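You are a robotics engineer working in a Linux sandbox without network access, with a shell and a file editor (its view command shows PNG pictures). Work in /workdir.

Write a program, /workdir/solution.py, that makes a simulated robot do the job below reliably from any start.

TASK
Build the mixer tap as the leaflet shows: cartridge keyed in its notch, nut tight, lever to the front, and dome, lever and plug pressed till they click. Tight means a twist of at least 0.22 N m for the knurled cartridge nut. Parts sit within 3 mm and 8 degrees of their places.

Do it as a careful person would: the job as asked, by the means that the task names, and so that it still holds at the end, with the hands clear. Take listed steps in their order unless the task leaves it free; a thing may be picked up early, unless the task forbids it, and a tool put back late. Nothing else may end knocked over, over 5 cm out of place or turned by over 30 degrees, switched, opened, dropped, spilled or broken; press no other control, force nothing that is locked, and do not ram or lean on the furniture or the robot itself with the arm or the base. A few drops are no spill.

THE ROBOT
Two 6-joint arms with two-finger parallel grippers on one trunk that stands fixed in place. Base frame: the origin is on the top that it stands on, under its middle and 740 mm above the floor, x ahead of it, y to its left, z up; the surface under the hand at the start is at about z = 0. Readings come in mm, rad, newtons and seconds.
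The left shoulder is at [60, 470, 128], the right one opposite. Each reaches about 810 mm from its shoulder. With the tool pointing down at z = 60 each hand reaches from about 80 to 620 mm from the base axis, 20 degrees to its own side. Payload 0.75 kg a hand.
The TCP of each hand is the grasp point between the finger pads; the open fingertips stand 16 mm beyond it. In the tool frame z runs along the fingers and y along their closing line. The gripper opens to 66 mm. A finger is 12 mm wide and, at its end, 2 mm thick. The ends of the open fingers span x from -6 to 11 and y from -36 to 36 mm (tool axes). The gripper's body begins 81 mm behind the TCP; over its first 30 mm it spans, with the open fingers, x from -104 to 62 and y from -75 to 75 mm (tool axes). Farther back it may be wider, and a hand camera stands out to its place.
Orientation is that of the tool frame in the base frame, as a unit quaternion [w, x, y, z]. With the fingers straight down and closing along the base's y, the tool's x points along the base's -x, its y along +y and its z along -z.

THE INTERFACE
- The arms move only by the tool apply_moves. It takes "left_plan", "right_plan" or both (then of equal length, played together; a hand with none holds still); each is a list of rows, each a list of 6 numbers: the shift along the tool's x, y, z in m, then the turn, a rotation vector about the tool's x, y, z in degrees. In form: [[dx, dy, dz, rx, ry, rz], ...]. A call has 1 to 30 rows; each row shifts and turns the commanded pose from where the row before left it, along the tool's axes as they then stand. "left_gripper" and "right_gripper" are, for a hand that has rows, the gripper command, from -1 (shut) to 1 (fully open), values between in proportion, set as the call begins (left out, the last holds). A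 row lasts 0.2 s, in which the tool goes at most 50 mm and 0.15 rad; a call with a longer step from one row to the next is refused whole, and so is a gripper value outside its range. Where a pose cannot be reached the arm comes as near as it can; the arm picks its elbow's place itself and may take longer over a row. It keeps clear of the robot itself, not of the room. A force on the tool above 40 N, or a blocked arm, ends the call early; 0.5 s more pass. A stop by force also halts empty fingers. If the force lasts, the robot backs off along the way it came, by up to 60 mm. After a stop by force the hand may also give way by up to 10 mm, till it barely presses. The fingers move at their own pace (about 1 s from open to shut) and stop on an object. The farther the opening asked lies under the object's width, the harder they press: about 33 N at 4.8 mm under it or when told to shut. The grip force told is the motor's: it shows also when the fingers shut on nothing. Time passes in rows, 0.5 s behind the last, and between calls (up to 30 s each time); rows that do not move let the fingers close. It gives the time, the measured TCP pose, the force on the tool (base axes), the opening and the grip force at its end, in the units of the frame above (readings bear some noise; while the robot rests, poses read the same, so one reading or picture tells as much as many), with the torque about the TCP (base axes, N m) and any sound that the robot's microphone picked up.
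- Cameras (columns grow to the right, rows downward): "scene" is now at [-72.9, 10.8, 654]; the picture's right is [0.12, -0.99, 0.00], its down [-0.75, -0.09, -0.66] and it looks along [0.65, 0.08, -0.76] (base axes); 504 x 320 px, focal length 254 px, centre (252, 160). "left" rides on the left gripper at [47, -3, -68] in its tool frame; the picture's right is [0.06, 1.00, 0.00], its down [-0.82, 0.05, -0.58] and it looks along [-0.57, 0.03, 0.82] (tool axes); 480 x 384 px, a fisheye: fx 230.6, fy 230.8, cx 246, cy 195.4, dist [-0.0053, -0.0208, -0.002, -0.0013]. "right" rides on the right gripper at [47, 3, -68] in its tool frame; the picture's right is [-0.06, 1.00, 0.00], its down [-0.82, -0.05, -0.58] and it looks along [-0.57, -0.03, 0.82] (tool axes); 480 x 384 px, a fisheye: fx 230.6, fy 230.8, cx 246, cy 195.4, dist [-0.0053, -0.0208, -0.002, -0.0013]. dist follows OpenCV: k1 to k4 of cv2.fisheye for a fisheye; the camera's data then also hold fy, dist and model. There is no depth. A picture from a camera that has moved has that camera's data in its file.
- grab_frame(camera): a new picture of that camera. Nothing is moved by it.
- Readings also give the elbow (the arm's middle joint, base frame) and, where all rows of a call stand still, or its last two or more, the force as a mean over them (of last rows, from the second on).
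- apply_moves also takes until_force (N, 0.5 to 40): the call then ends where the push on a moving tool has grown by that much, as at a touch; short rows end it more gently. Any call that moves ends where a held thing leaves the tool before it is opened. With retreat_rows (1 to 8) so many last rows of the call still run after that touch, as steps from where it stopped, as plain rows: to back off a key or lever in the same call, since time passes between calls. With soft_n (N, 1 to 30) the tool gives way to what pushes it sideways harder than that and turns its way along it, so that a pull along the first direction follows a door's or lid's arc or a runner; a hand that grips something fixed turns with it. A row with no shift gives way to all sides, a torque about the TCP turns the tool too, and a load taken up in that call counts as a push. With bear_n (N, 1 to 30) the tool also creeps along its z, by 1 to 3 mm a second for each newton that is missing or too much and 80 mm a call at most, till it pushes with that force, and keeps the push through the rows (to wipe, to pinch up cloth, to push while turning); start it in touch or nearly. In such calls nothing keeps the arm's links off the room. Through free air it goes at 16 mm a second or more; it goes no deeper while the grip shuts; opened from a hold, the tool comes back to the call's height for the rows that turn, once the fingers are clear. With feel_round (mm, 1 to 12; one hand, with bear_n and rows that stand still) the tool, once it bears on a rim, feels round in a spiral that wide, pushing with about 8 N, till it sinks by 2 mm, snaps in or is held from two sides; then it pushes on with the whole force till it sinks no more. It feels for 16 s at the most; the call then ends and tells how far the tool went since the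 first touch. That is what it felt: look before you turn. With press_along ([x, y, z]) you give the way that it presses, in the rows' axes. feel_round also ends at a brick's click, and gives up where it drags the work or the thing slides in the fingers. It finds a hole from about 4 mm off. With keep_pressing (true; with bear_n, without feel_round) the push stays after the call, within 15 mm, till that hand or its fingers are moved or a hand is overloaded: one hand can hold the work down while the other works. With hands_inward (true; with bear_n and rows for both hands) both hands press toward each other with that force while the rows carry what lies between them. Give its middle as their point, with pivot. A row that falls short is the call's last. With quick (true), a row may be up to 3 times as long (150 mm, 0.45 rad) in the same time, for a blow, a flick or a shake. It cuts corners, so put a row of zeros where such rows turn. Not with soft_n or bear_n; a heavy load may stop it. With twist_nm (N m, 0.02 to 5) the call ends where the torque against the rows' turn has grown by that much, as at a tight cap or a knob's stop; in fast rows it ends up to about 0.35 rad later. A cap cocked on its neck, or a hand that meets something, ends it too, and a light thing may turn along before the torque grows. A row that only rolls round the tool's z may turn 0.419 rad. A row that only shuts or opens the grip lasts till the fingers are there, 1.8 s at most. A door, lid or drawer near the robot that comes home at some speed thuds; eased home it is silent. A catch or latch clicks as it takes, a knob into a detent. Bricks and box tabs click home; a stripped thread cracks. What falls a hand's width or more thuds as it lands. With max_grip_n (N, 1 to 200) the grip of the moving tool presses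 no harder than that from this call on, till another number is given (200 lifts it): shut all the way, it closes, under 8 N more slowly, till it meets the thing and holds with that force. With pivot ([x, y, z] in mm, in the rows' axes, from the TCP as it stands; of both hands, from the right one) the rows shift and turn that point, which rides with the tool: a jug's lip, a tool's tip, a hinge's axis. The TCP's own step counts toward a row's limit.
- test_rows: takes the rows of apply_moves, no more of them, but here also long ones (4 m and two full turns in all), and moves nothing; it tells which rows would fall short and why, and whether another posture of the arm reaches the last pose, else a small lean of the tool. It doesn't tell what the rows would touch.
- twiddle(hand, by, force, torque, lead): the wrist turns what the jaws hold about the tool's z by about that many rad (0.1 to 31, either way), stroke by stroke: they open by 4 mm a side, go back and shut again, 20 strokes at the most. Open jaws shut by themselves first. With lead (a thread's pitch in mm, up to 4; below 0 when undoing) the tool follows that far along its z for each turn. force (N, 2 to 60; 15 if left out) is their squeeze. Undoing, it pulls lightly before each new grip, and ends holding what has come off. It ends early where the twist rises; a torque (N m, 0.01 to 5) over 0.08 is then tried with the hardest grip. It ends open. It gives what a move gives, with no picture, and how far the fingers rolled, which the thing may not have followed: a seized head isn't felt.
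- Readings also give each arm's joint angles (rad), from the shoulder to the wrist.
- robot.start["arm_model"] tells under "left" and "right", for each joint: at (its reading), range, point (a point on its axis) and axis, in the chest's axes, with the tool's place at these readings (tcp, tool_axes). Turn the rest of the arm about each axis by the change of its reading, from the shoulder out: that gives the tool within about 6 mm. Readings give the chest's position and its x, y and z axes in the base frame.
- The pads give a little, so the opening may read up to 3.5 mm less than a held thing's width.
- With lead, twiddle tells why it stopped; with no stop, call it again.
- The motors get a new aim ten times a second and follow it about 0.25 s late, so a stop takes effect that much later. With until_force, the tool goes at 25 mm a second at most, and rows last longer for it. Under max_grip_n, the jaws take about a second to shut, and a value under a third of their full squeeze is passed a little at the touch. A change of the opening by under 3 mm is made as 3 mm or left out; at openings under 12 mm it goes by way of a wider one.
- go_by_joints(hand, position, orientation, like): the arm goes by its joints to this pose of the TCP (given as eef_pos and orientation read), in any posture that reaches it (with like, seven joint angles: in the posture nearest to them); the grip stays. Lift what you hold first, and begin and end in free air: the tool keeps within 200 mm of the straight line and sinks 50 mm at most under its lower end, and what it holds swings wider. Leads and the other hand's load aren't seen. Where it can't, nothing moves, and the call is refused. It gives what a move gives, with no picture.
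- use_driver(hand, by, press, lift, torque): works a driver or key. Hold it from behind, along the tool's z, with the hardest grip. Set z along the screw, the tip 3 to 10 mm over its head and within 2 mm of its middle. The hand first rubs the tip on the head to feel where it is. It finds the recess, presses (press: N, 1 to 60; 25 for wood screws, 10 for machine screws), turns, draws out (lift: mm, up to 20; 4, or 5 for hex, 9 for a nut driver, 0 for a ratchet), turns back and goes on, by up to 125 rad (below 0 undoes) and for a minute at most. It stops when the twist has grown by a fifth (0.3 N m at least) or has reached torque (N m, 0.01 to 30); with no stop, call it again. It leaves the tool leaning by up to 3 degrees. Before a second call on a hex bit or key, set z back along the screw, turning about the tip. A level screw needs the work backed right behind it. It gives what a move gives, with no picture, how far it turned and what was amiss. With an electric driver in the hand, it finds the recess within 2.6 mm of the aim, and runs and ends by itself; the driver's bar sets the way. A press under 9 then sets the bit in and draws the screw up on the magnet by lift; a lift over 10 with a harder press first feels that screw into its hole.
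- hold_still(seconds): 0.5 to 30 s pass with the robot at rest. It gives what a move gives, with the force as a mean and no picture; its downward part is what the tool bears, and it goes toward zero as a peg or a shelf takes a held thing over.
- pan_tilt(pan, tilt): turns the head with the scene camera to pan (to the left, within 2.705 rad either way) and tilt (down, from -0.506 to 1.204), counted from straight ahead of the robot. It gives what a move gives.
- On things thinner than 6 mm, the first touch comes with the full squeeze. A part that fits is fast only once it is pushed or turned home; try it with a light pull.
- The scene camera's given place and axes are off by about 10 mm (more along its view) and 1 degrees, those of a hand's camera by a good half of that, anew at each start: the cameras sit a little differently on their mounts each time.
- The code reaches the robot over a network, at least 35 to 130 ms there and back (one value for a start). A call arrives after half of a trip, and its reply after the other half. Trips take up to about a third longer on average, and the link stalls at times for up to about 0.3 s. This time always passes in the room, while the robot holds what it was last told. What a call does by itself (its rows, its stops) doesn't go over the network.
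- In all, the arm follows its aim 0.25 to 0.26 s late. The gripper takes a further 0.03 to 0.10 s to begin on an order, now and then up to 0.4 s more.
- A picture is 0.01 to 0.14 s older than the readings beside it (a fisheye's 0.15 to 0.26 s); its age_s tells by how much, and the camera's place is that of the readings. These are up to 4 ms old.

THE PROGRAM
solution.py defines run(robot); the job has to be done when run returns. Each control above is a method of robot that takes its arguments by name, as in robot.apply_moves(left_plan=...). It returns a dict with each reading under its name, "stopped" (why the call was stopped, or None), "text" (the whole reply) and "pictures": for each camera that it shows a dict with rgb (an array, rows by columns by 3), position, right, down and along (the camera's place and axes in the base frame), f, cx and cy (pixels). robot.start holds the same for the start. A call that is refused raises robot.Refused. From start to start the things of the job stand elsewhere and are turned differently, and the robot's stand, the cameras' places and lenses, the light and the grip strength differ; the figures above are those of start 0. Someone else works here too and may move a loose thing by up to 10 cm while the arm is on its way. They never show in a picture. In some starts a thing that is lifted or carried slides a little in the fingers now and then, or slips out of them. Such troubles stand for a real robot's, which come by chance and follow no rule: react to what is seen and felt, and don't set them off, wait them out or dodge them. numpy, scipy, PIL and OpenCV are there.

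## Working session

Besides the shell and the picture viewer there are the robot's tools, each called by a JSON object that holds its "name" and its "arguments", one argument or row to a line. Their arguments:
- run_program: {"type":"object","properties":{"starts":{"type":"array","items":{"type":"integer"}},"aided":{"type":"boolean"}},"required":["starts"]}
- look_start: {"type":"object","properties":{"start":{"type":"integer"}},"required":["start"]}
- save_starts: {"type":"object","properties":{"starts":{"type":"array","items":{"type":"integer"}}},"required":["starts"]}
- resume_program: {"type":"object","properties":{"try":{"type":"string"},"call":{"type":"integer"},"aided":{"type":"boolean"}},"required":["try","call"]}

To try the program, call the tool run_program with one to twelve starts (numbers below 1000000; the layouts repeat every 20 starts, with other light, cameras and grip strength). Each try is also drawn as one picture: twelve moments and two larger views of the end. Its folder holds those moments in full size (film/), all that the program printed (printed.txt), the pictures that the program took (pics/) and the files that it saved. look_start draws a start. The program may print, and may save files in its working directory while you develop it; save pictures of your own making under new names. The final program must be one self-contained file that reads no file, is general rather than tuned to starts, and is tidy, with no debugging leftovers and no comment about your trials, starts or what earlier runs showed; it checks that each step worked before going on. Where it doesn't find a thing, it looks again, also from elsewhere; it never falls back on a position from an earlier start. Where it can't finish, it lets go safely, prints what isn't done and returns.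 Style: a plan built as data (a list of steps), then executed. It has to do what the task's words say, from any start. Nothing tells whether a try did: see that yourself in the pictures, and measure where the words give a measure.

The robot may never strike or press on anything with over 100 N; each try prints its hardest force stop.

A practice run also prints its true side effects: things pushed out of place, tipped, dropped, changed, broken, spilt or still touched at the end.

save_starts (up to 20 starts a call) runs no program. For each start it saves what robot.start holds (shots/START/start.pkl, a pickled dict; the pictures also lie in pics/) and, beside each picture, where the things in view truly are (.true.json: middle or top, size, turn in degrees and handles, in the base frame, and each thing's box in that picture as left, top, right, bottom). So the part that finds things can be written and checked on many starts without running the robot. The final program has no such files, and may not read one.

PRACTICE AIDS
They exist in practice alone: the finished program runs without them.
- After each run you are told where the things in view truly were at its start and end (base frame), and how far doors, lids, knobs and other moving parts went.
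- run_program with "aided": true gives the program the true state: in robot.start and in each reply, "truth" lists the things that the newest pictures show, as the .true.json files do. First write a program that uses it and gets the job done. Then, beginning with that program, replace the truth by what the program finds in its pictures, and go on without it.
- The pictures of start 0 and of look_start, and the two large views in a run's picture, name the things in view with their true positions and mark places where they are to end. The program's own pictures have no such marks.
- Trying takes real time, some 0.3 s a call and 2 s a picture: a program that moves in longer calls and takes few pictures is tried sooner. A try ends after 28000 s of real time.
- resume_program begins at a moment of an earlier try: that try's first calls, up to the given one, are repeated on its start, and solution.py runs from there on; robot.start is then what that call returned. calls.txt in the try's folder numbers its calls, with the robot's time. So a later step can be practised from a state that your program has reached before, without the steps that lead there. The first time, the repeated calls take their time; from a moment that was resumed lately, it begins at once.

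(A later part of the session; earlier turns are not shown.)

View /tmp/a.png

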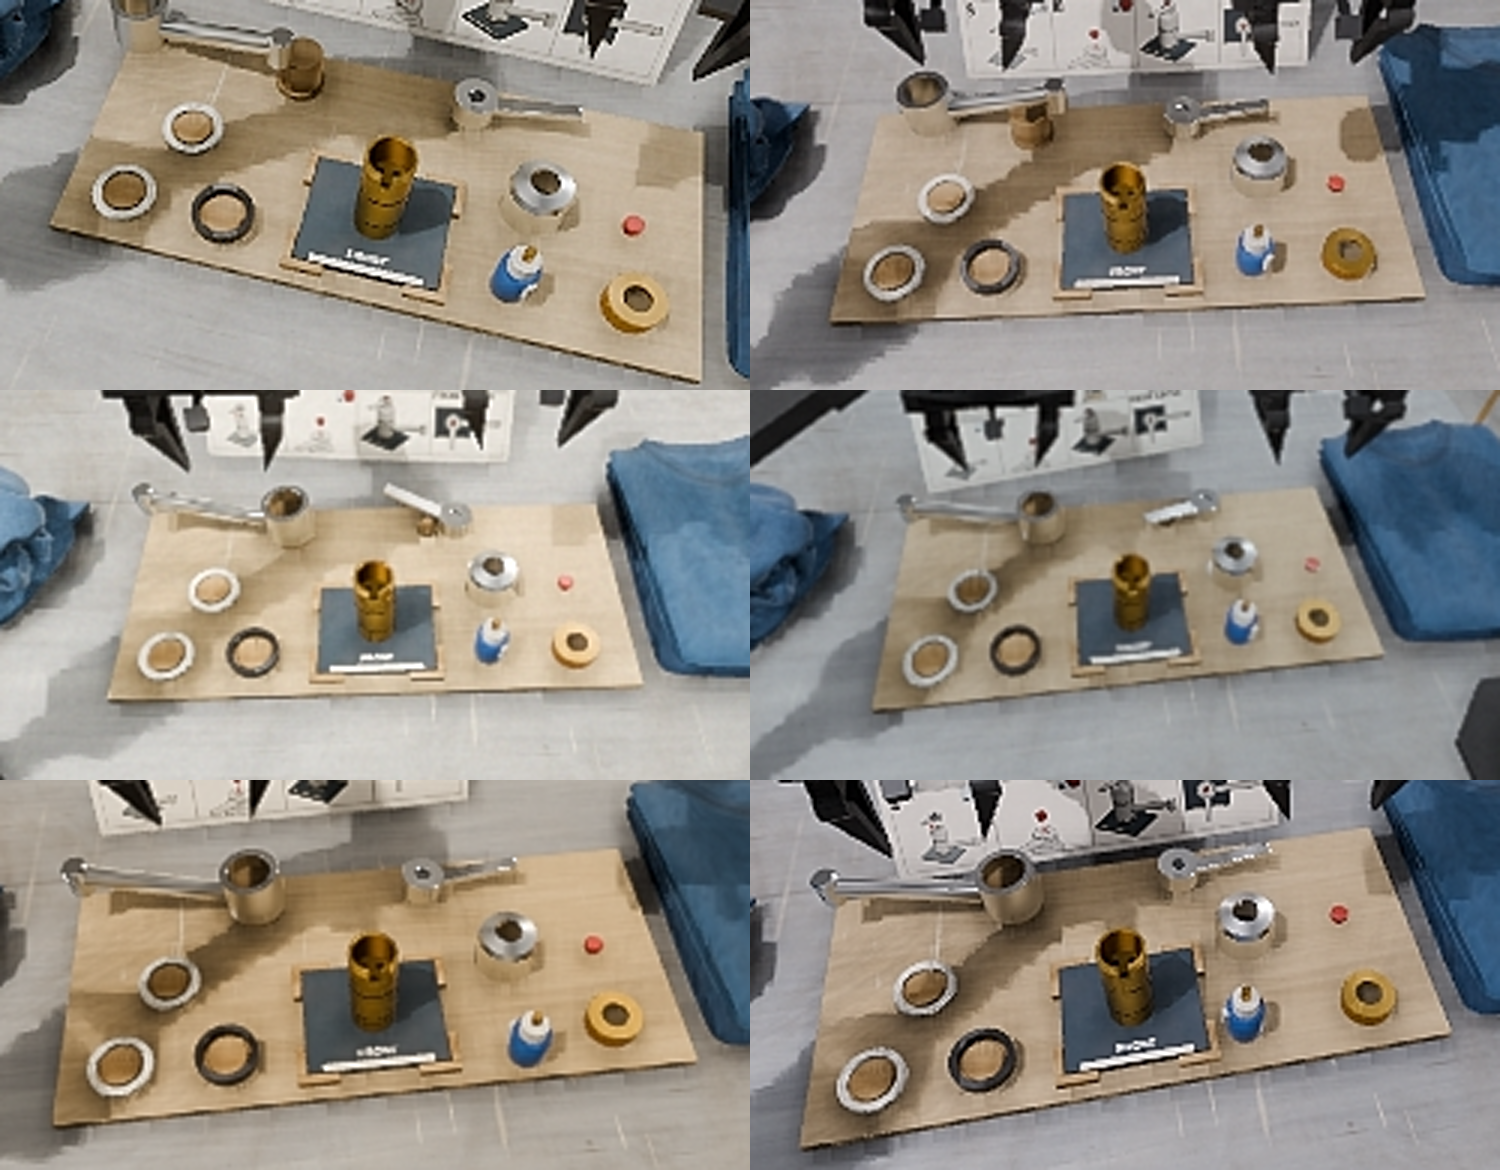

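```bash
mkdir -p /workdir/dev; cd /workdir; cat > solution.py <<'EOF'
import numpy as np, pickle, os, sys
from scipy.spatial.transform import Rotation as Rot

def quat_R(q): return Rot.from_quat([q[1],q[2],q[3],q[0]]).as_matrix()
DOWN=np.diag([-1.,1,-1])
def Rz(d): return Rot.from_euler('z',d,degrees=True).as_matrix()
def Ry(d): return Rot.from_euler('y',d,degrees=True).as_matrix()
def Rx(d): return Rot.from_euler('x',d,degrees=True).as_matrix()
def rv(R): return Rot.from_matrix(R).as_rotvec(degrees=True)

def run(robot):
    print(os.getcwd(), os.path.exists('/workdir/dev'), sys.version, dir(robot))
    st={'r':robot.start}
    cmd={h:[np.array(robot.start[h+'_eef_pos']),quat_R(robot.start[h+'_orientation'])] for h in('left','right')}
    log=[]
    def move(h,p,R,step=30,**kw):
        p0,R0=cmd[h]; p=np.array(p,float)
        w=Rot.from_matrix(R0.T@R).as_rotvec()
        n=int(max(1,np.ceil(np.linalg.norm(p-p0)/step),np.ceil(np.linalg.norm(w)/0.12)))
        rows=[];Rc=R0
        for i in range(n):
            rows.append(list(Rc.T@(p-p0)/n/1000)+list(np.degrees(w/n)))
            Rc=Rc@Rot.from_rotvec(w/n).as_matrix()
        r=robot.apply_moves(**{h+'_plan':rows},**kw)
        cmd[h]=[p,R]; st['r']=r
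        print(h,'to',p,'err',np.round(np.array(r[h+'_eef_pos'])-p,1),np.round(rv(quat_R(r[h+'_orientation'])@R.T),1),'F',r[h+'_ft_force'],r['stopped'],list(r['pictures']),r['time_s'])
        return r
    r=move('right',[300,-250,280],DOWN)
    print(r['text'])
    print([k for k in r])
    r=move('left',[300,200,280],DOWN)
    r=robot.grab_frame(camera='scene'); print(r['text']); print([k for k in r])
    # leaflet
    for p,a in (([450,-20,230],-30),([480,-100,200],-30),([480,-100,140],-30),([480,-20,200],-30),([480,-20,140],-30)):
        move('right',p,Ry(a)@DOWN); robot.grab_frame(camera='right')
    move('right',[300,-250,280],DOWN)
    for p,a in (([480,80,200],-30),([480,80,140],-30)):
        move('left',p,Ry(a)@DOWN); robot.grab_frame(camera='left')
    move('left',[300,200,280],DOWN)
EOF
```

```text
(no output)
```

{"name": "run_program", "arguments": {
  "starts": [0],
  "aided": true
}}

```text
start 0: the program ran to its end; ended at 19 s after 19 calls; force stops 0; side effects: none; picture: runs/003_start0/film.png
truly, at the start (base frame, mm): black base ring middle [245.0, 145.0, 26.0], turned -90.0 degrees; white slide ring middle [245.0, 240.0, 23.0], turned -90.0 degrees; white slide ring middle [330.0, 200.0, 23.0], turned -90.0 degrees; swivel spout middle [420.0, 187.0, 60.0], turned 90.0 degrees; blue tap cartridge middle [244.0, -116.0, 47.0], turned -55.0 degrees; knurled cartridge nut middle [245.0, -210.0, 22.0], turned -90.0 degrees; chrome dome middle [330.0, -125.0, 35.0], turned -90.0 degrees; tap lever middle [420.0, -93.0, 37.0], turned 0.0 degrees; red lever plug middle [341.0, -234.0, 19.0], turned -95.0 degrees; tap body middle [275.0, 10.0, 68.0], turned -90.0 degrees; tap parts board middle [330.0, 10.0, 28.0],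 turned -90.0 degrees; mixer tap leaflet middle [619.0, -17.0, 133.0], turned -78.0 degrees; folded blue t-shirt middle [391.0, -447.0, 29.0], turned -89.0 degrees; blue work t-shirt middle [378.0, 479.0, 54.0], its own corners (two of the hem, then the upper outer ends) [[467.0, 449.0, 2.0], [418.0, 468.0, 1.0], [481.0, 540.0, 16.0], [451.0, 522.0, 5.0]], the middle of its top edge [349.0, 484.0, 98.0], 10% lying open; folded blue t-shirt middle [397.0, -443.0, 9.0], turned -91.0 degrees
truly, at the end (base frame, mm): black base ring middle [245.0, 145.0, 26.0], turned -90.0 degrees; white slide ring middle [245.0, 240.0, 23.0], turned -90.0 degrees; white slide ring middle [330.0, 200.0, 23.0], turned -90.0 degrees; swivel spout middle [420.0, 187.0, 60.0], turned 90.0 degrees; blue tap cartridge middle [244.0, -116.0, 47.0], turned -55.0 degrees; knurled cartridge nut middle [245.0, -210.0, 22.0], turned -90.0 degrees; chrome dome middle [330.0, -125.0, 35.0], turned -90.0 degrees; tap lever middle [420.0, -93.0, 37.0], turned 0.0 degrees; red lever plug middle [341.0, -234.0, 19.0], turned -95.0 degrees; tap body middle [275.0, 10.0, 68.0], turned -90.0 degrees; tap parts board middle [330.0, 10.0, 28.0], turned -90.0 degrees; folded blue t-shirt middle [391.0, -447.0, 29.0], turned -89.0 degrees; folded blue t-shirt middle [397.0, -443.0, 9.0], turned -91.0 degrees; blue work t-shirt middle [378.0, 479.0, 54.0], its own corners (two of the hem, then the upper outer ends) [[467.0, 449.0, 2.0], [418.0, 468.0, 1.0], [481.0, 540.0, 16.0], [451.0, 522.0, 5.0]], the middle of its top edge [349.0, 484.0, 98.0], 10% lying open; mixer tap leaflet middle [619.0, -17.0, 133.0], turned -78.0 degrees
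 '__reduce__', '__reduce_ex__', '__repr__', '__setattr__', '__sizeof__', '__static_attributes__', '__str__', '__subclasshook__', '__weakref__', '_answer', '_n', 'start']
right to [ 300. -250.  280.] err [ 2.   5.9 -3.6] [-0.8  0.8  0. ] F [4.7, 4.7, 3.7] None [] 1.4
time_s: 1.4
left_eef_pos: [336.2, 113.9, 240.1]
left_orientation: [-0.004, 0.001, 1.0, 0.005]
left_ft_force: [-2.5, 2.4, -1.7]
left_torque: [-0.11, -0.08, 0.03]
left_width: 66.0
left_grip_force: 0.1
left_joint angles: [0.911, 0.342, 0.0, 1.063, 0.0, 1.749, 0.909]
left_elbow: [156.0, 345.9, 390.9]
right_eef_pos: [302.0, -244.1, 276.4]
right_orientation: [-0.007, 0.0, 1.0, -0.007]
right_ft_force: [4.7, 4.7, 3.7]
right_torque: [-0.1, 0.12, -0.04]
right_width: 66.0
right_grip_force: 0.0
right_joint angles: [0.752, -0.072, 0.0, 1.492, 0.0, 1.738, 0.75]
right_elbow: [87.9, -444.1, 432.0]
right joints allow a turn about the tool's z of: [2.269, -3.665]
chest position: [0.1, 0.1, 128.0]
chest axes: [[1.0, 0.0, 0.0], [0.0, 1.0, 0.0], [0.0, 0.0, 1.0]]
head pan, tilt: [0.122, 0.857]
['stopped', 'text', 'time_s', 'left_eef_pos', 'left_orientation', 'left_ft_force', 'left_torque', 'left_width', 'left_grip_force', 'left_joint angles', 'left_elbow', 'right_eef_pos', 'right_orientation', 'right_ft_force', 'right_torque', 'right_width', 'right_grip_force', 'right_joint angles', 'right_elbow', "right joints allow a turn about the tool's z of", 'chest position', 'chest axes', 'head pan, tilt', 'truth', 'pictures']
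left to [300. 200. 280.] err [ 1.3 -2.9 -4.3] [0.3 0.3 0. ] F [4.2, -5.3, 3.0] None [] 2.8
taken
['stopped', 'text', 'taken', 'truth', 'pictures']
right to [450. -20. 230.] err [-1.8 -2.6  1.9] [0.2 0.2 0.2] F [-5.9, -8.9, -3.8] None [] 5.4
right to [ 480. -100.  200.] err [  1.1   2.9 -13.6] [-1.2  1.   0. ] F [6.3, 8.1, 1.4] None [] 6.8
right to [ 480. -100.  140.] err [-0.4  1.7 -2.1] [-0.   0.5  0.1] F [2.5, 4.9, 1.4] None [] 7.8
right to [480. -20. 200.] err [-0.4 -0.8  5.7] [ 0.5 -0.3  0.3] F [-5.7, -7.3, -2.9] None [] 9.3
right to [480. -20. 140.] err [  1.1   2.1 -17.4] [-1.2  1.1  0. ] F [8.9, 12.3, 1.7] None [] 10.3
right to [ 300. -250.  280.] err [ 3.8  4.3 -2.9] [-0.2 -0.1  0.2] F [4.7, 4.5, 3.1] None [] 13.1
left to [480.  80. 200.] err [-3.7  5.2  3.4] [-0.1  0.6  0.1] F [-5.7, 5.8, -1.2] None [] 15.3
left to [480.  80. 140.] err [-1.   2.1  7.9] [-0.7 -0.1 -0.1] F [0.5, -1.1, 2.9] None [] 16.4
left to [300. 200. 280.] err [ 2.1 -3.7 -5.1] [ 0.1 -0.2  0.2] F [4.1, -4.8, 3.5] None [] 18.8
```

```bash
cd /workdir/runs/003_start0; ls . pics; head -c 1500 printed.txt; echo; cat calls.txt | cut -c1-200 | head; python3 -c "
import cv2,glob,numpy as np
fs=sorted(glob.glob('pics/*right.png'))[1:]+sorted(glob.glob('pics/*left.png'))[1:]
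print(fs)
ims=[cv2.imread(f)[::-1,::-1] for f in fs]
ims+= [np.zeros_like(ims[0])]*2
cv2.imwrite('/tmp/a.png',np.vstack([np.hstack(ims[r*3:r*3+3]) for r in range(3)]))
"
```

```text
.:
calls.txt
film
film.png
pics
printed.txt
solution.py

pics:
000_left.json
000_left.png
000_right.json
000_right.png
000_scene.json
000_scene.png
003_scene.json
003_scene.png
005_right.json
005_right.png
007_right.json
007_right.png
009_right.json
009_right.png
012_right.json
012_right.png
014_right.json
014_right.png
018_left.json
018_left.png
020_left.json
020_left.png
/workdir/runs/003_start0 True 3.13.15 (main, Aug  5 2026, 12:25:43) [GCC 15.3.0] ['Refused', '__class__', '__delattr__', '__dict__', '__dir__', '__doc__', '__eq__', '__firstlineno__', '__format__', '__ge__', '__getattr__', '__getattribute__', '__getstate__', '__gt__', '__hash__', '__init__', '__init_subclass__', '__le__', '__lt__', '__module__', '__ne__', '__new__', '__reduce__', '__reduce_ex__', '__repr__', '__setattr__', '__sizeof__', '__static_attributes__', '__str__', '__subclasshook__', '__weakref__', '_answer', '_n', 'start']
right to [ 300. -250.  280.] err [ 2.   5.9 -3.6] [-0.8  0.8  0. ] F [4.7, 4.7, 3.7] None [] 1.4
time_s: 1.4
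left_eef_pos: [336.2, 113.9, 240.1]
left_orientation: [-0.004, 0.001, 1.0, 0.005]
left_ft_force: [-2.5, 2.4, -1.7]
left_torque: [-0.11, -0.08, 0.03]
left_width: 66.0
left_grip_force: 0.1
left_joint angles: [0.911, 0.342, 0.0, 1.063, 0.0, 1.749, 0.909]
left_elbow: [156.0, 345.9, 390.9]
right_eef_pos: [302.0, -244.1, 276.4]
right_orientation: [-0.007, 0.0, 1.0, -0.007]
right_ft_force: [4.7, 4.7, 3.7]
right_torque: [-0.1, 0.12, -0.04]
right_width: 66.0
right_grip_force: 0.0
right_joint angles: [0.752, -0.072, 0.0, 1.492, 0.0, 1.738, 0.75]
right_elbow: [87.9, -444.1, 432.0]
right joints allow a turn about the tool's z of: [2.269, -3.665]
chest position: [0.1, 0.1, 128.0]
chest axes: [[1.0, 0.0, 0.0], [0.0, 1.0, 0.0], [0.0, 0.0, 1.0]]
head pan, tilt: [0.122, 0.857]
['stopped', 'text', 'time_s', 'left_eef_pos', 'left_orientation', 'left_ft_force',
1 1.4 s apply_moves
2 2.8 s apply_moves
3 2.9 s grab_frame
4 5.4 s apply_moves
5 5.5 s grab_frame
6 6.8 s apply_moves
7 6.9 s grab_frame
8 7.8 s apply_moves
9 7.9 s grab_frame
10 9.3 s apply_moves
['pics/005_right.png', 'pics/007_right.png', 'pics/009_right.png', 'pics/012_right.png', 'pics/014_right.png', 'pics/018_left.png', 'pics/020_left.png']
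```

View /tmp/a.png

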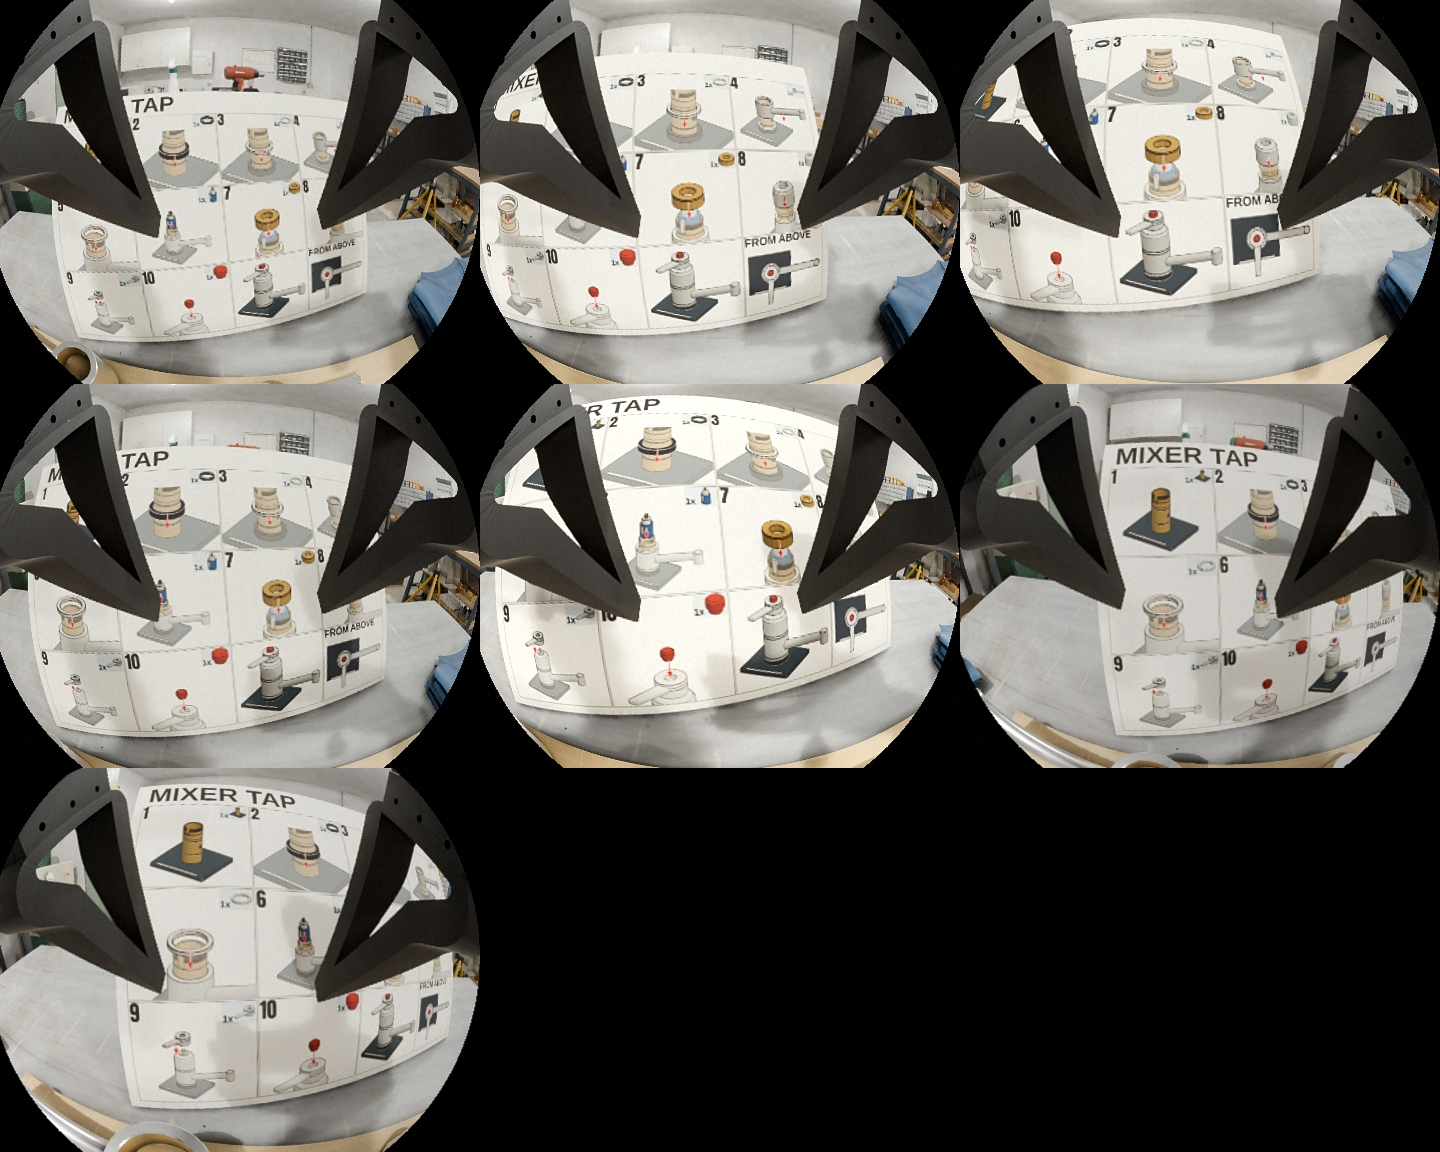

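```bash
cd /workdir/runs/003_start0; python3 -c "
import cv2,glob,numpy as np
a=cv2.imread('pics/009_right.png')[::-1,::-1]
b=cv2.imread('pics/014_right.png')[::-1,::-1]
a=cv2.resize(a[10:310,130:370],None,fx=3.3,fy=3.3,interpolation=cv2.INTER_CUBIC)
b=cv2.resize(b[30:330,100:340],None,fx=3.3,fy=3.3,interpolation=cv2.INTER_CUBIC)
cv2.imwrite('/tmp/a.png',np.hstack([a,b]))
"
```

```text
(no output)
```

View /tmp/a.png

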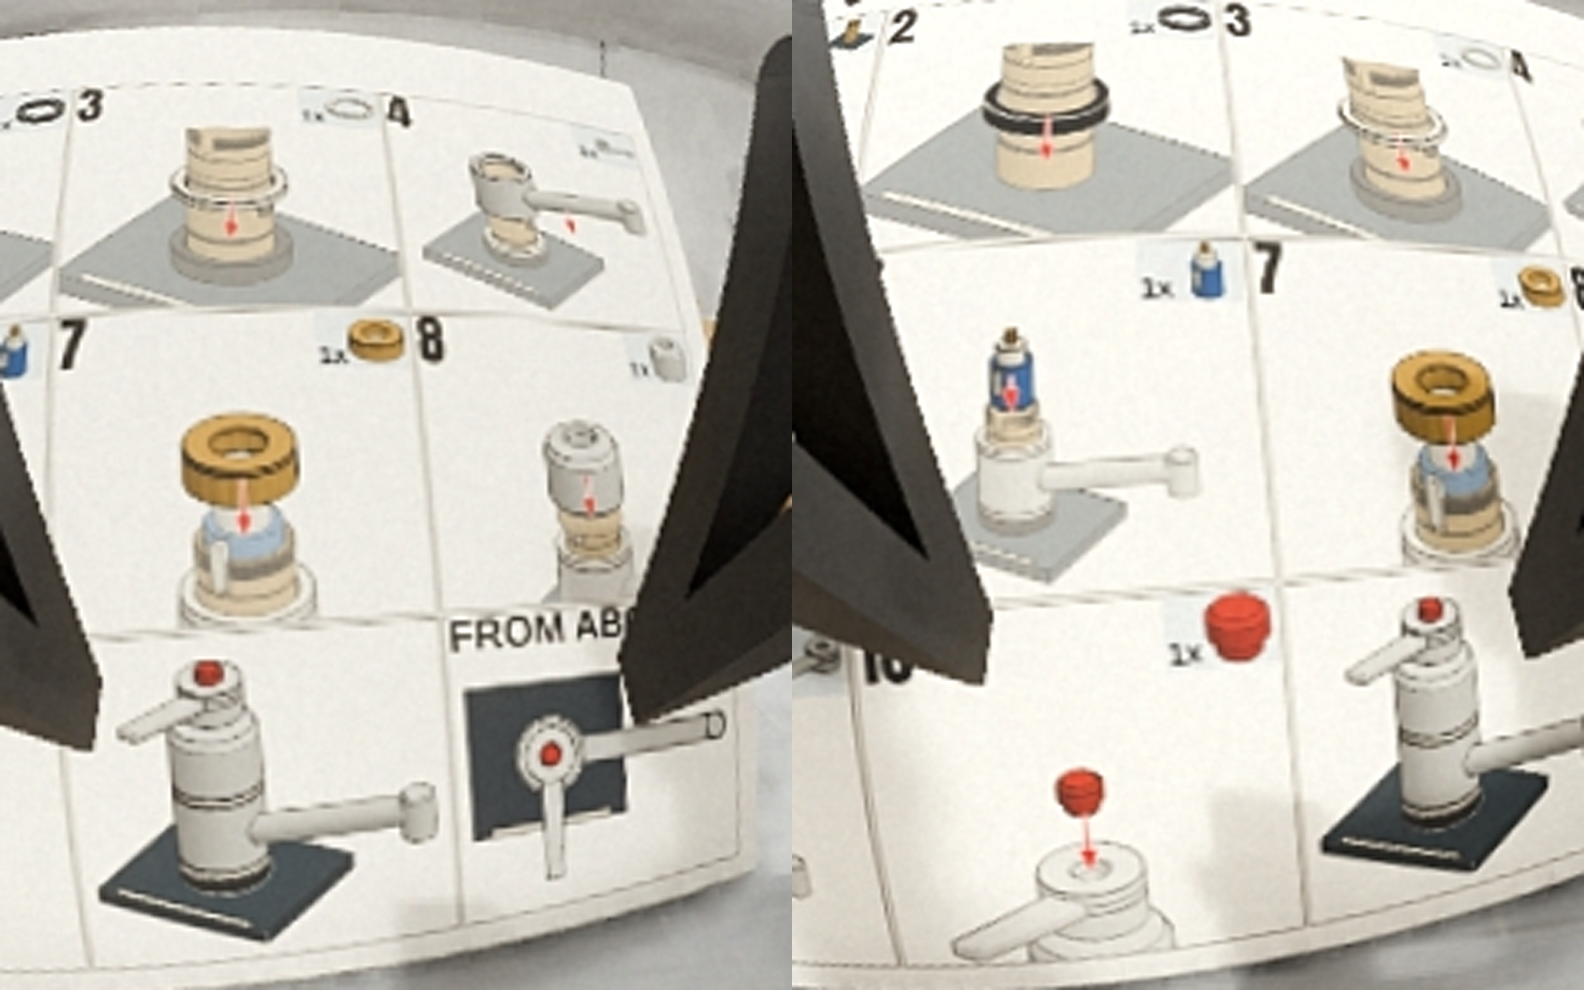

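```bash
cd /workdir; cat > dev/lib0.py <<'EOF'
import numpy as np, pickle, os, sys
from scipy.spatial.transform import Rotation as Rot
def quat_R(q): return Rot.from_quat([q[1],q[2],q[3],q[0]]).as_matrix()
DOWN=np.diag([-1.,1,-1])
def Rz(d): return Rot.from_euler('z',d,degrees=True).as_matrix()
def Ry(d): return Rot.from_euler('y',d,degrees=True).as_matrix()
def Rx(d): return Rot.from_euler('x',d,degrees=True).as_matrix()
def rv(R): return Rot.from_matrix(R).as_rotvec(degrees=True)
class B:
    def __init__(s,robot):
        s.robot=robot; s.r=robot.start; s.shots=[]
        s.cmd={h:[np.array(robot.start[h+'_eef_pos']),quat_R(robot.start[h+'_orientation'])] for h in('left','right')}
    def move(s,h,p,R,step=30,hold=0,**kw):
        p0,R0=s.cmd[h]; p=np.array(p,float)
        w=Rot.from_matrix(R0.T@R).as_rotvec()
        n=int(max(1,np.ceil(np.linalg.norm(p-p0)/step),np.ceil(np.linalg.norm(w)/0.12)))
        rows=[];Rc=R0
        for i in range(n):
            rows.append(list(Rc.T@(p-p0)/n/1000)+list(np.degrees(w/n)))
            Rc=Rc@Rot.from_rotvec(w/n).as_matrix()
        rows+=[[0]*6]*hold
        r=s.robot.apply_moves(**{h+'_plan':rows},**kw)
        s.cmd[h]=[p,R]; s.r=r
        print(h,'to',np.round(p,1),'err',np.round(np.array(r[h+'_eef_pos'])-p,1),np.round(rv(quat_R(r[h+'_orientation'])@R.T),1),'F',r[h+'_ft_force'],r['stopped'],r['time_s'])
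        return r
    def shot(s,h,tag=''):
        g=s.robot.grab_frame(camera=h)
        s.shots.append(dict(hand=h,tag=tag,pic=g['pictures'][h],truth=g.get('truth'),r={k:v for k,v in s.r.items() if k not in('pictures','truth')}))
        pickle.dump(s.shots,open('shots.pkl','wb'))
        return g['pictures'][h]
EOF
cat > solution.py <<'EOF'
import sys; sys.path.insert(0,'/workdir/dev')
from lib0 import *
def run(robot):
    b=B(robot)
    b.move('left',[300,250,280],DOWN)
    H=190
    def look(h,tgt,dist,tilt,yaw,tag):
        R=Rz(yaw)@Ry(tilt)@DOWN
        d=R@np.array([-0.57,0,0.82])
        p=np.array(tgt)-d*dist
        b.move(h,[*b.cmd[h][0][:2],max(H,b.cmd[h][0][2])],b.cmd[h][1])
        b.move(h,[p[0],p[1],max(H,p[2])],R); b.move(h,p,R,hold=2); b.shot(h,tag)
    look('right',[275,10,110],70,-10,0,'body')
    look('right',[275,10,110],70,25,0,'body')
    look('right',[275,10,80],90,-35,30,'body')
    look('right',[275,10,110],70,-10,90,'body')
    look('right',[244,-116,70],45,25,0,'cart')
    look('right',[244,-116,60],55,-20,35,'cart')
    look('right',[245,-210,30],45,10,0,'nut')
    look('right',[330,-125,50],60,0,0,'dome')
    look('right',[341,-234,26],35,-10,0,'plug')
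    look('right',[420,-55,50],45,-10,0,'lever')
    look('right',[420,-65,50],50,25,0,'lever')
    b.move('right',[300,-250,280],DOWN)
    look('left',[245,145,32],50,10,0,'black')
    look('left',[245,240,26],50,-10,0,'white')
    look('left',[420,120,70],65,25,0,'spout')
    look('left',[420,160,70],80,-20,0,'spout')
    look('left',[420,260,90],65,-10,0,'spout')
    b.move('left',[300,250,280],DOWN)
EOF
cat > dev/mont.py <<'EOF'
import cv2,numpy as np,pickle,sys
def mont(ims,cols=3,path='/tmp/a.png'):
    h=max(i.shape[0] for i in ims); w=max(i.shape[1] for i in ims)
    ims=[cv2.copyMakeBorder(i,0,h-i.shape[0],0,w-i.shape[1],0) for i in ims]
    while len(ims)%cols: ims.append(np.zeros_like(ims[0]))
    cv2.imwrite(path,np.vstack([np.hstack(ims[r:r+cols]) for r in range(0,len(ims),cols)]))
def bgr(s): return np.ascontiguousarray(s['pic']['rgb'][...,::-1])
def label(im,t):
    im=np.ascontiguousarray(im); cv2.putText(im,str(t),(4,16),0,0.55,(0,0,0),3); cv2.putText(im,str(t),(4,16),0,0.55,(0,255,255),1); return im
EOF
```

```text
(no output)
```

{"name": "run_program", "arguments": {
  "starts": [0],
  "aided": true
}}

```text
start 0: the program ran to its end; ended at 83 s after 67 calls; force stops 0; side effects: none; picture: runs/004_start0/film.png
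truly, at the start (base frame, mm): black base ring middle [245.0, 145.0, 26.0], turned -90.0 degrees; white slide ring middle [245.0, 240.0, 23.0], turned -90.0 degrees; white slide ring middle [330.0, 200.0, 23.0], turned -90.0 degrees; swivel spout middle [420.0, 187.0, 60.0], turned 90.0 degrees; blue tap cartridge middle [244.0, -116.0, 47.0], turned -55.0 degrees; knurled cartridge nut middle [245.0, -210.0, 22.0], turned -90.0 degrees; chrome dome middle [330.0, -125.0, 35.0], turned -90.0 degrees; tap lever middle [420.0, -93.0, 37.0], turned 0.0 degrees; red lever plug middle [341.0, -234.0, 19.0], turned -95.0 degrees; tap body middle [275.0, 10.0, 68.0], turned -90.0 degrees; tap parts board middle [330.0, 10.0, 28.0], turned -90.0 degrees; mixer tap leaflet middle [619.0, -17.0, 133.0], turned -78.0 degrees; folded blue t-shirt middle [391.0, -447.0, 29.0], turned -89.0 degrees; blue work t-shirt middle [378.0, 479.0, 54.0], its own corners (two of the hem, then the upper outer ends) [[467.0, 449.0, 2.0], [418.0, 468.0, 1.0], [481.0, 540.0, 16.0], [451.0, 522.0, 5.0]], the middle of its top edge [349.0, 484.0, 98.0], 10% lying open; folded blue t-shirt middle [397.0, -443.0, 9.0], turned -91.0 degrees
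truly, at the end (base frame, mm): black base ring middle [245.0, 145.0, 26.0], turned -90.0 degrees; white slide ring middle [245.0, 240.0, 23.0], turned -90.0 degrees; white slide ring middle [330.0, 200.0, 23.0], turned -90.0 degrees; swivel spout middle [420.0, 187.0, 60.0], turned 90.0 degrees; blue tap cartridge middle [244.0, -116.0, 47.0], turned -55.0 degrees; knurled cartridge nut middle [245.0, -210.0, 22.0], turned -90.0 degrees; chrome dome middle [330.0, -125.0, 35.0], turned -90.0 degrees; tap lever middle [420.0, -93.0, 37.0], turned 0.0 degrees; red lever plug middle [341.0, -234.0, 19.0], turned -95.0 degrees; blue work t-shirt middle [378.0, 479.0, 54.0], its own corners (two of the hem, then the upper outer ends) [[467.0, 449.0, 2.0], [418.0, 468.0, 1.0], [481.0, 540.0, 16.0], [451.0, 522.0, 5.0]], the middle of its top edge [349.0, 484.0, 98.0], 10% lying open; folded blue t-shirt middle [391.0, -447.0, 29.0], turned -89.0 degrees; folded blue t-shirt middle [397.0, -443.0, 9.0], turned -91.0 degrees; tap body middle [275.0, 10.0, 68.0], turned -90.0 degrees; tap parts board middle [330.0, 10.0, 28.0], turned -90.0 degrees; mixer tap leaflet middle [619.0, -17.0, 133.0], turned -78.0 degrees
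 295.8 -125.   190. ] err [ -3.2  -2.3 -10.2] [-1.4 -2.3 -0.6] F [0.3, 0.1, -2.6] None 42.2
right to [ 316.4 -234.   190. ] err [-3.1  0.2  0.3] [-0.4 -2.1 -0.3] F [3.7, 3.9, 1.7] None 43.6
right to [ 316.4 -234.    50.8] err [3.9 0.3 9.3] [ 0.8 -3.6 -0. ] F [0.5, 1.5, 3.8] None 45.5
right to [ 316.4 -234.   190. ] err [-3.3 -0.8 -6. ] [-0.9 -2.4 -0.4] F [0.8, 0.5, -3.6] None 47.1
right to [388.3 -55.  190. ] err [-4.8 -3.5  9.5] [ 0.1 -3.1 -0.2] F [-5.5, -8.8, -2.9] None 49.1
right to [388.3 -55.   81.9] err [ 1.6 -0.4 14.6] [ 0.5 -3.4  0. ] F [0.9, 1.3, 2.7] None 50.8
right to [388.3 -55.  190. ] err [-0.8 -1.1 -4.1] [-1.1 -2.6 -0.3] F [-2.7, -4.3, -2.7] None 52.2
right to [411.5 -65.  190. ] err [-14.1   3.9  10.5] [  0.  -19.8   0. ] F [-3.1, -2.1, -1.0] None 53.6
right to [411.5 -65.   99.2] err [13.8  4.7  3.1] [ -0.7 -18.3   0. ] F [7.8, 7.8, 2.3] None 55.4
right to [ 300. -250.  280.] err [-35.6   8.3 -38. ] [ -0.1 -19.   -0.3] F [2.8, 5.2, 2.2] None 58.0
left to [300. 250. 280.] err [-1.8  3.2 -0.5] [-0.2  0.1  0.3] F [-0.3, -1.5, 0.1] None 58.7
left to [224.1 145.  190. ] err [1.7 2.9 6.5] [-0.8 -0.9 -0. ] F [0.2, -1.3, 3.0] None 60.5
left to [224.1 145.   77.3] err [ 2.5 -0.5  6.3] [-0.8 -0.9  0.1] F [1.0, -0.8, 2.8] None 62.2
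left to [224.1 145.  190. ] err [  0.8  -0.6 -11.8] [0.9 0.3 0. ] F [0.3, -1.2, -3.8] None 63.7
left to [209.8 240.  190. ] err [ 1.2 -1.8 -1.4] [ 0.4  0.5 -0.1] F [2.0, -3.2, 1.5] None 65.0
left to [209.8 240.   61.4] err [ 0.9 -1.6  6.1] [-1.  -0.6 -0.1] F [-0.4, -0.8, 3.1] None 67.0
left to [209.8 240.  190. ] err [-0.1  2.1 -6.9] [ 0.6 -0.1  0. ] F [0.3, -0.9, -3.2] None 68.6
left to [408.9 120.  190. ] err [-3.6  3.3  0.4] [-0.1 -0.8  0. ] F [-7.7, 6.0, -3.3] None 70.8
left to [408.9 120.  134. ] err [ -2.3   1.2 -16. ] [1.  1.  0.1] F [11.0, -8.0, 0.2] None 72.1
left to [408.9 120.  190. ] err [-3.6  3.3  2.2] [-0.4 -0.8 -0.1] F [-7.1, 6.4, -3.5] None 73.1
left to [354.7 160.  190. ] err [-2.3  2.4 -8.5] [0.8 0.5 0. ] F [3.9, -5.9, 1.8] None 75.2
left to [354.7 160.  116. ] err [-1.2  1.7  4.4] [-0.8 -1.   0.2] F [0.0, -0.5, 2.0] None 76.8
left to [354.7 160.  190. ] err [ -3.1   4.8 -13.3] [ 0.9 -0.   0.4] F [0.1, 0.6, -4.4] None 78.0
left to [374.3 260.  190. ] err [-3.9  0.4 -5.4] [-0.1 -0.3 -0. ] F [4.4, -4.3, 0.1] None 79.5
left to [374.3 260.  136.1] err [-5.   1.8  6. ] [-1.1 -1.1 -0.1] F [-0.6, 0.2, 3.7] None 80.8
left to [300. 250. 280.] err [ -2.6   2.9 -11.4] [ 0.5 -0.1  0.1] F [0.4, -1.1, -3.4] None 82.6
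```

```bash
cd /workdir/dev; python3 -c "
from mont import *
S=pickle.load(open('../runs/004_start0/shots.pkl','rb'))
ims=[label(bgr(s)[::-1,::-1],str(i)+s['tag']) for i,s in enumerate(S)]
mont(ims[:9]); mont(ims[9:],path='/tmp/b.png')
"; head -30 ../runs/004_start0/printed.txt
```

```text
left to [300. 250. 280.] err [ 0.9 -1.4 -3. ] [0.  0.1 0.2] F [2.9, -3.4, 2.2] None 1.6
right to [ 320.5 -151.   289.5] err [ 0.1  0.3 -0.1] [0. 0. 0.] F [0.5, 0.6, 2.1] None 2.3
right to [225.7  10.  190. ] err [ 0.5 -3.4  2.8] [-0.2 -0.2 -0.2] F [-2.2, -9.2, -3.2] None 4.5
right to [225.7  10.  159.6] err [ 1.5 -0.2  3.4] [ 0.1 -0.3 -0.3] F [1.0, 0.5, 0.7] None 5.8
right to [225.7  10.  190. ] err [ 0.4 -1.5  0.1] [ 0.2 -0.3 -0.4] F [-2.7, -8.4, -3.6] None 6.8
right to [263.1  10.  190. ] err [-3.4 -0.4  0.6] [-0.1 -3.7  0. ] F [-3.3, -5.4, -1.3] None 8.6
right to [263.1  10.  178.9] err [ -3.    1.9 -17.6] [-2.  -2.3  0.2] F [6.7, 11.6, 2.3] None 9.8
right to [263.1  10.  190. ] err [-4.1 -1.2  0.2] [-0.3 -3.3  0.2] F [-3.7, -5.9, -1.0] None 10.6
right to [201.9 -32.2 190. ] err [ -3.1   1.2 -13.1] [-1.4 -2.9 -0.3] F [1.6, 7.2, 1.1] None 13.1
right to [201.9 -32.2 111. ] err [-0.4 -0.6  2.5] [ 0.7 -3.4  0.1] F [-0.2, 0.6, 3.2] None 14.8
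right to [201.9 -32.2 190. ] err [ -2.1  -3.3 -18.7] [-1.7 -3.4  0.1] F [-0.5, -1.0, -4.9] None 16.0
right to [275.  -39.3 190. ] err [-5.2 -3.5  2.3] [ 0.3 -3.8 -0.3] F [-5.2, -5.8, -2.3] None 18.5
right to [275.  -39.3 159.6] err [-2.6 -1.4  7.7] [ 0.6 -3.8 -0.1] F [1.2, 0.7, 2.6] None 19.9
right to [275.  -39.3 190. ] err [-3.7 -3.1 -3.4] [-0.3 -3.3 -0. ] F [-2.5, -4.7, -2.9] None 20.9
right to [ 236.3 -116.   190. ] err [ -0.9   0.9 -10.4] [-1.  -2.9  0.4] F [5.2, 6.7, 1.2] None 24.2
right to [ 236.3 -116.   114.3] err [0.6 0.6 4.6] [ 0.7 -3.8 -0. ] F [0.8, 1.6, 2.7] None 25.8
right to [ 236.3 -116.   190. ] err [ -2.4  -1.7 -14.4] [-1.4 -2.5 -0. ] F [0.1, 0.0, -3.0] None 27.0
right to [ 207.2 -141.7  190. ] err [-2.4  0.5 -6.5] [-0.9 -2.8 -0.2] F [1.4, 4.8, 1.6] None 29.4
right to [ 207.2 -141.7   91.7] err [1.9 0.1 3.9] [ 0.5 -3.7 -0.1] F [0.6, 0.3, 3.3] None 31.1
right to [ 207.2 -141.7  190. ] err [ -0.9  -2.6 -13.2] [-1.4 -3.2 -0.2] F [0.1, 0.7, -3.5] None 32.5
right to [ 226.1 -210.   190. ] err [-5.8 -2.2 -0.3] [ 0.2 -3.8  0.2] F [-2.9, -4.0, -2.7] None 34.5
right to [ 226.1 -210.    70.8] err [3.4 1.4 3.4] [ 0.6 -3.7 -0. ] F [1.1, 0.8, 3.1] None 36.2
right to [ 226.1 -210.   190. ] err [-4.1 -1.7 -9.4] [-0.9 -2.4 -0.1] F [0.4, 0.1, -2.7] None 37.7
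right to [ 295.8 -125.   190. ] err [-5.7 -5.2  4.2] [ 0.2 -2.9 -0.3] F [-2.5, -5.0, -1.0] None 39.0
right to [ 295.8 -125.    99.2] err [-0.5 -0.1  9.4] [ 0.7 -3.6 -0.1] F [0.3, 0.6, 2.5] None 40.8
right to [ 295.8 -125.   190. ] err [ -3.2  -2.3 -10.2] [-1.4 -2.3 -0.6] F [0.3, 0.1, -2.6] None 42.2
right to [ 316.4 -234.   190. ] err [-3.1  0.2  0.3] [-0.4 -2.1 -0.3] F [3.7, 3.9, 1.7] None 43.6
right to [ 316.4 -234.    50.8] err [3.9 0.3 9.3] [ 0.8 -3.6 -0. ] F [0.5, 1.5, 3.8] None 45.5
right to [ 316.4 -234.   190. ] err [-3.3 -0.8 -6. ] [-0.9 -2.4 -0.4] F [0.8, 0.5, -3.6] None 47.1
right to [388.3 -55.  190. ] err [-4.8 -3.5  9.5] [ 0.1 -3.1 -0.2] F [-5.5, -8.8, -2.9] None 49.1
```

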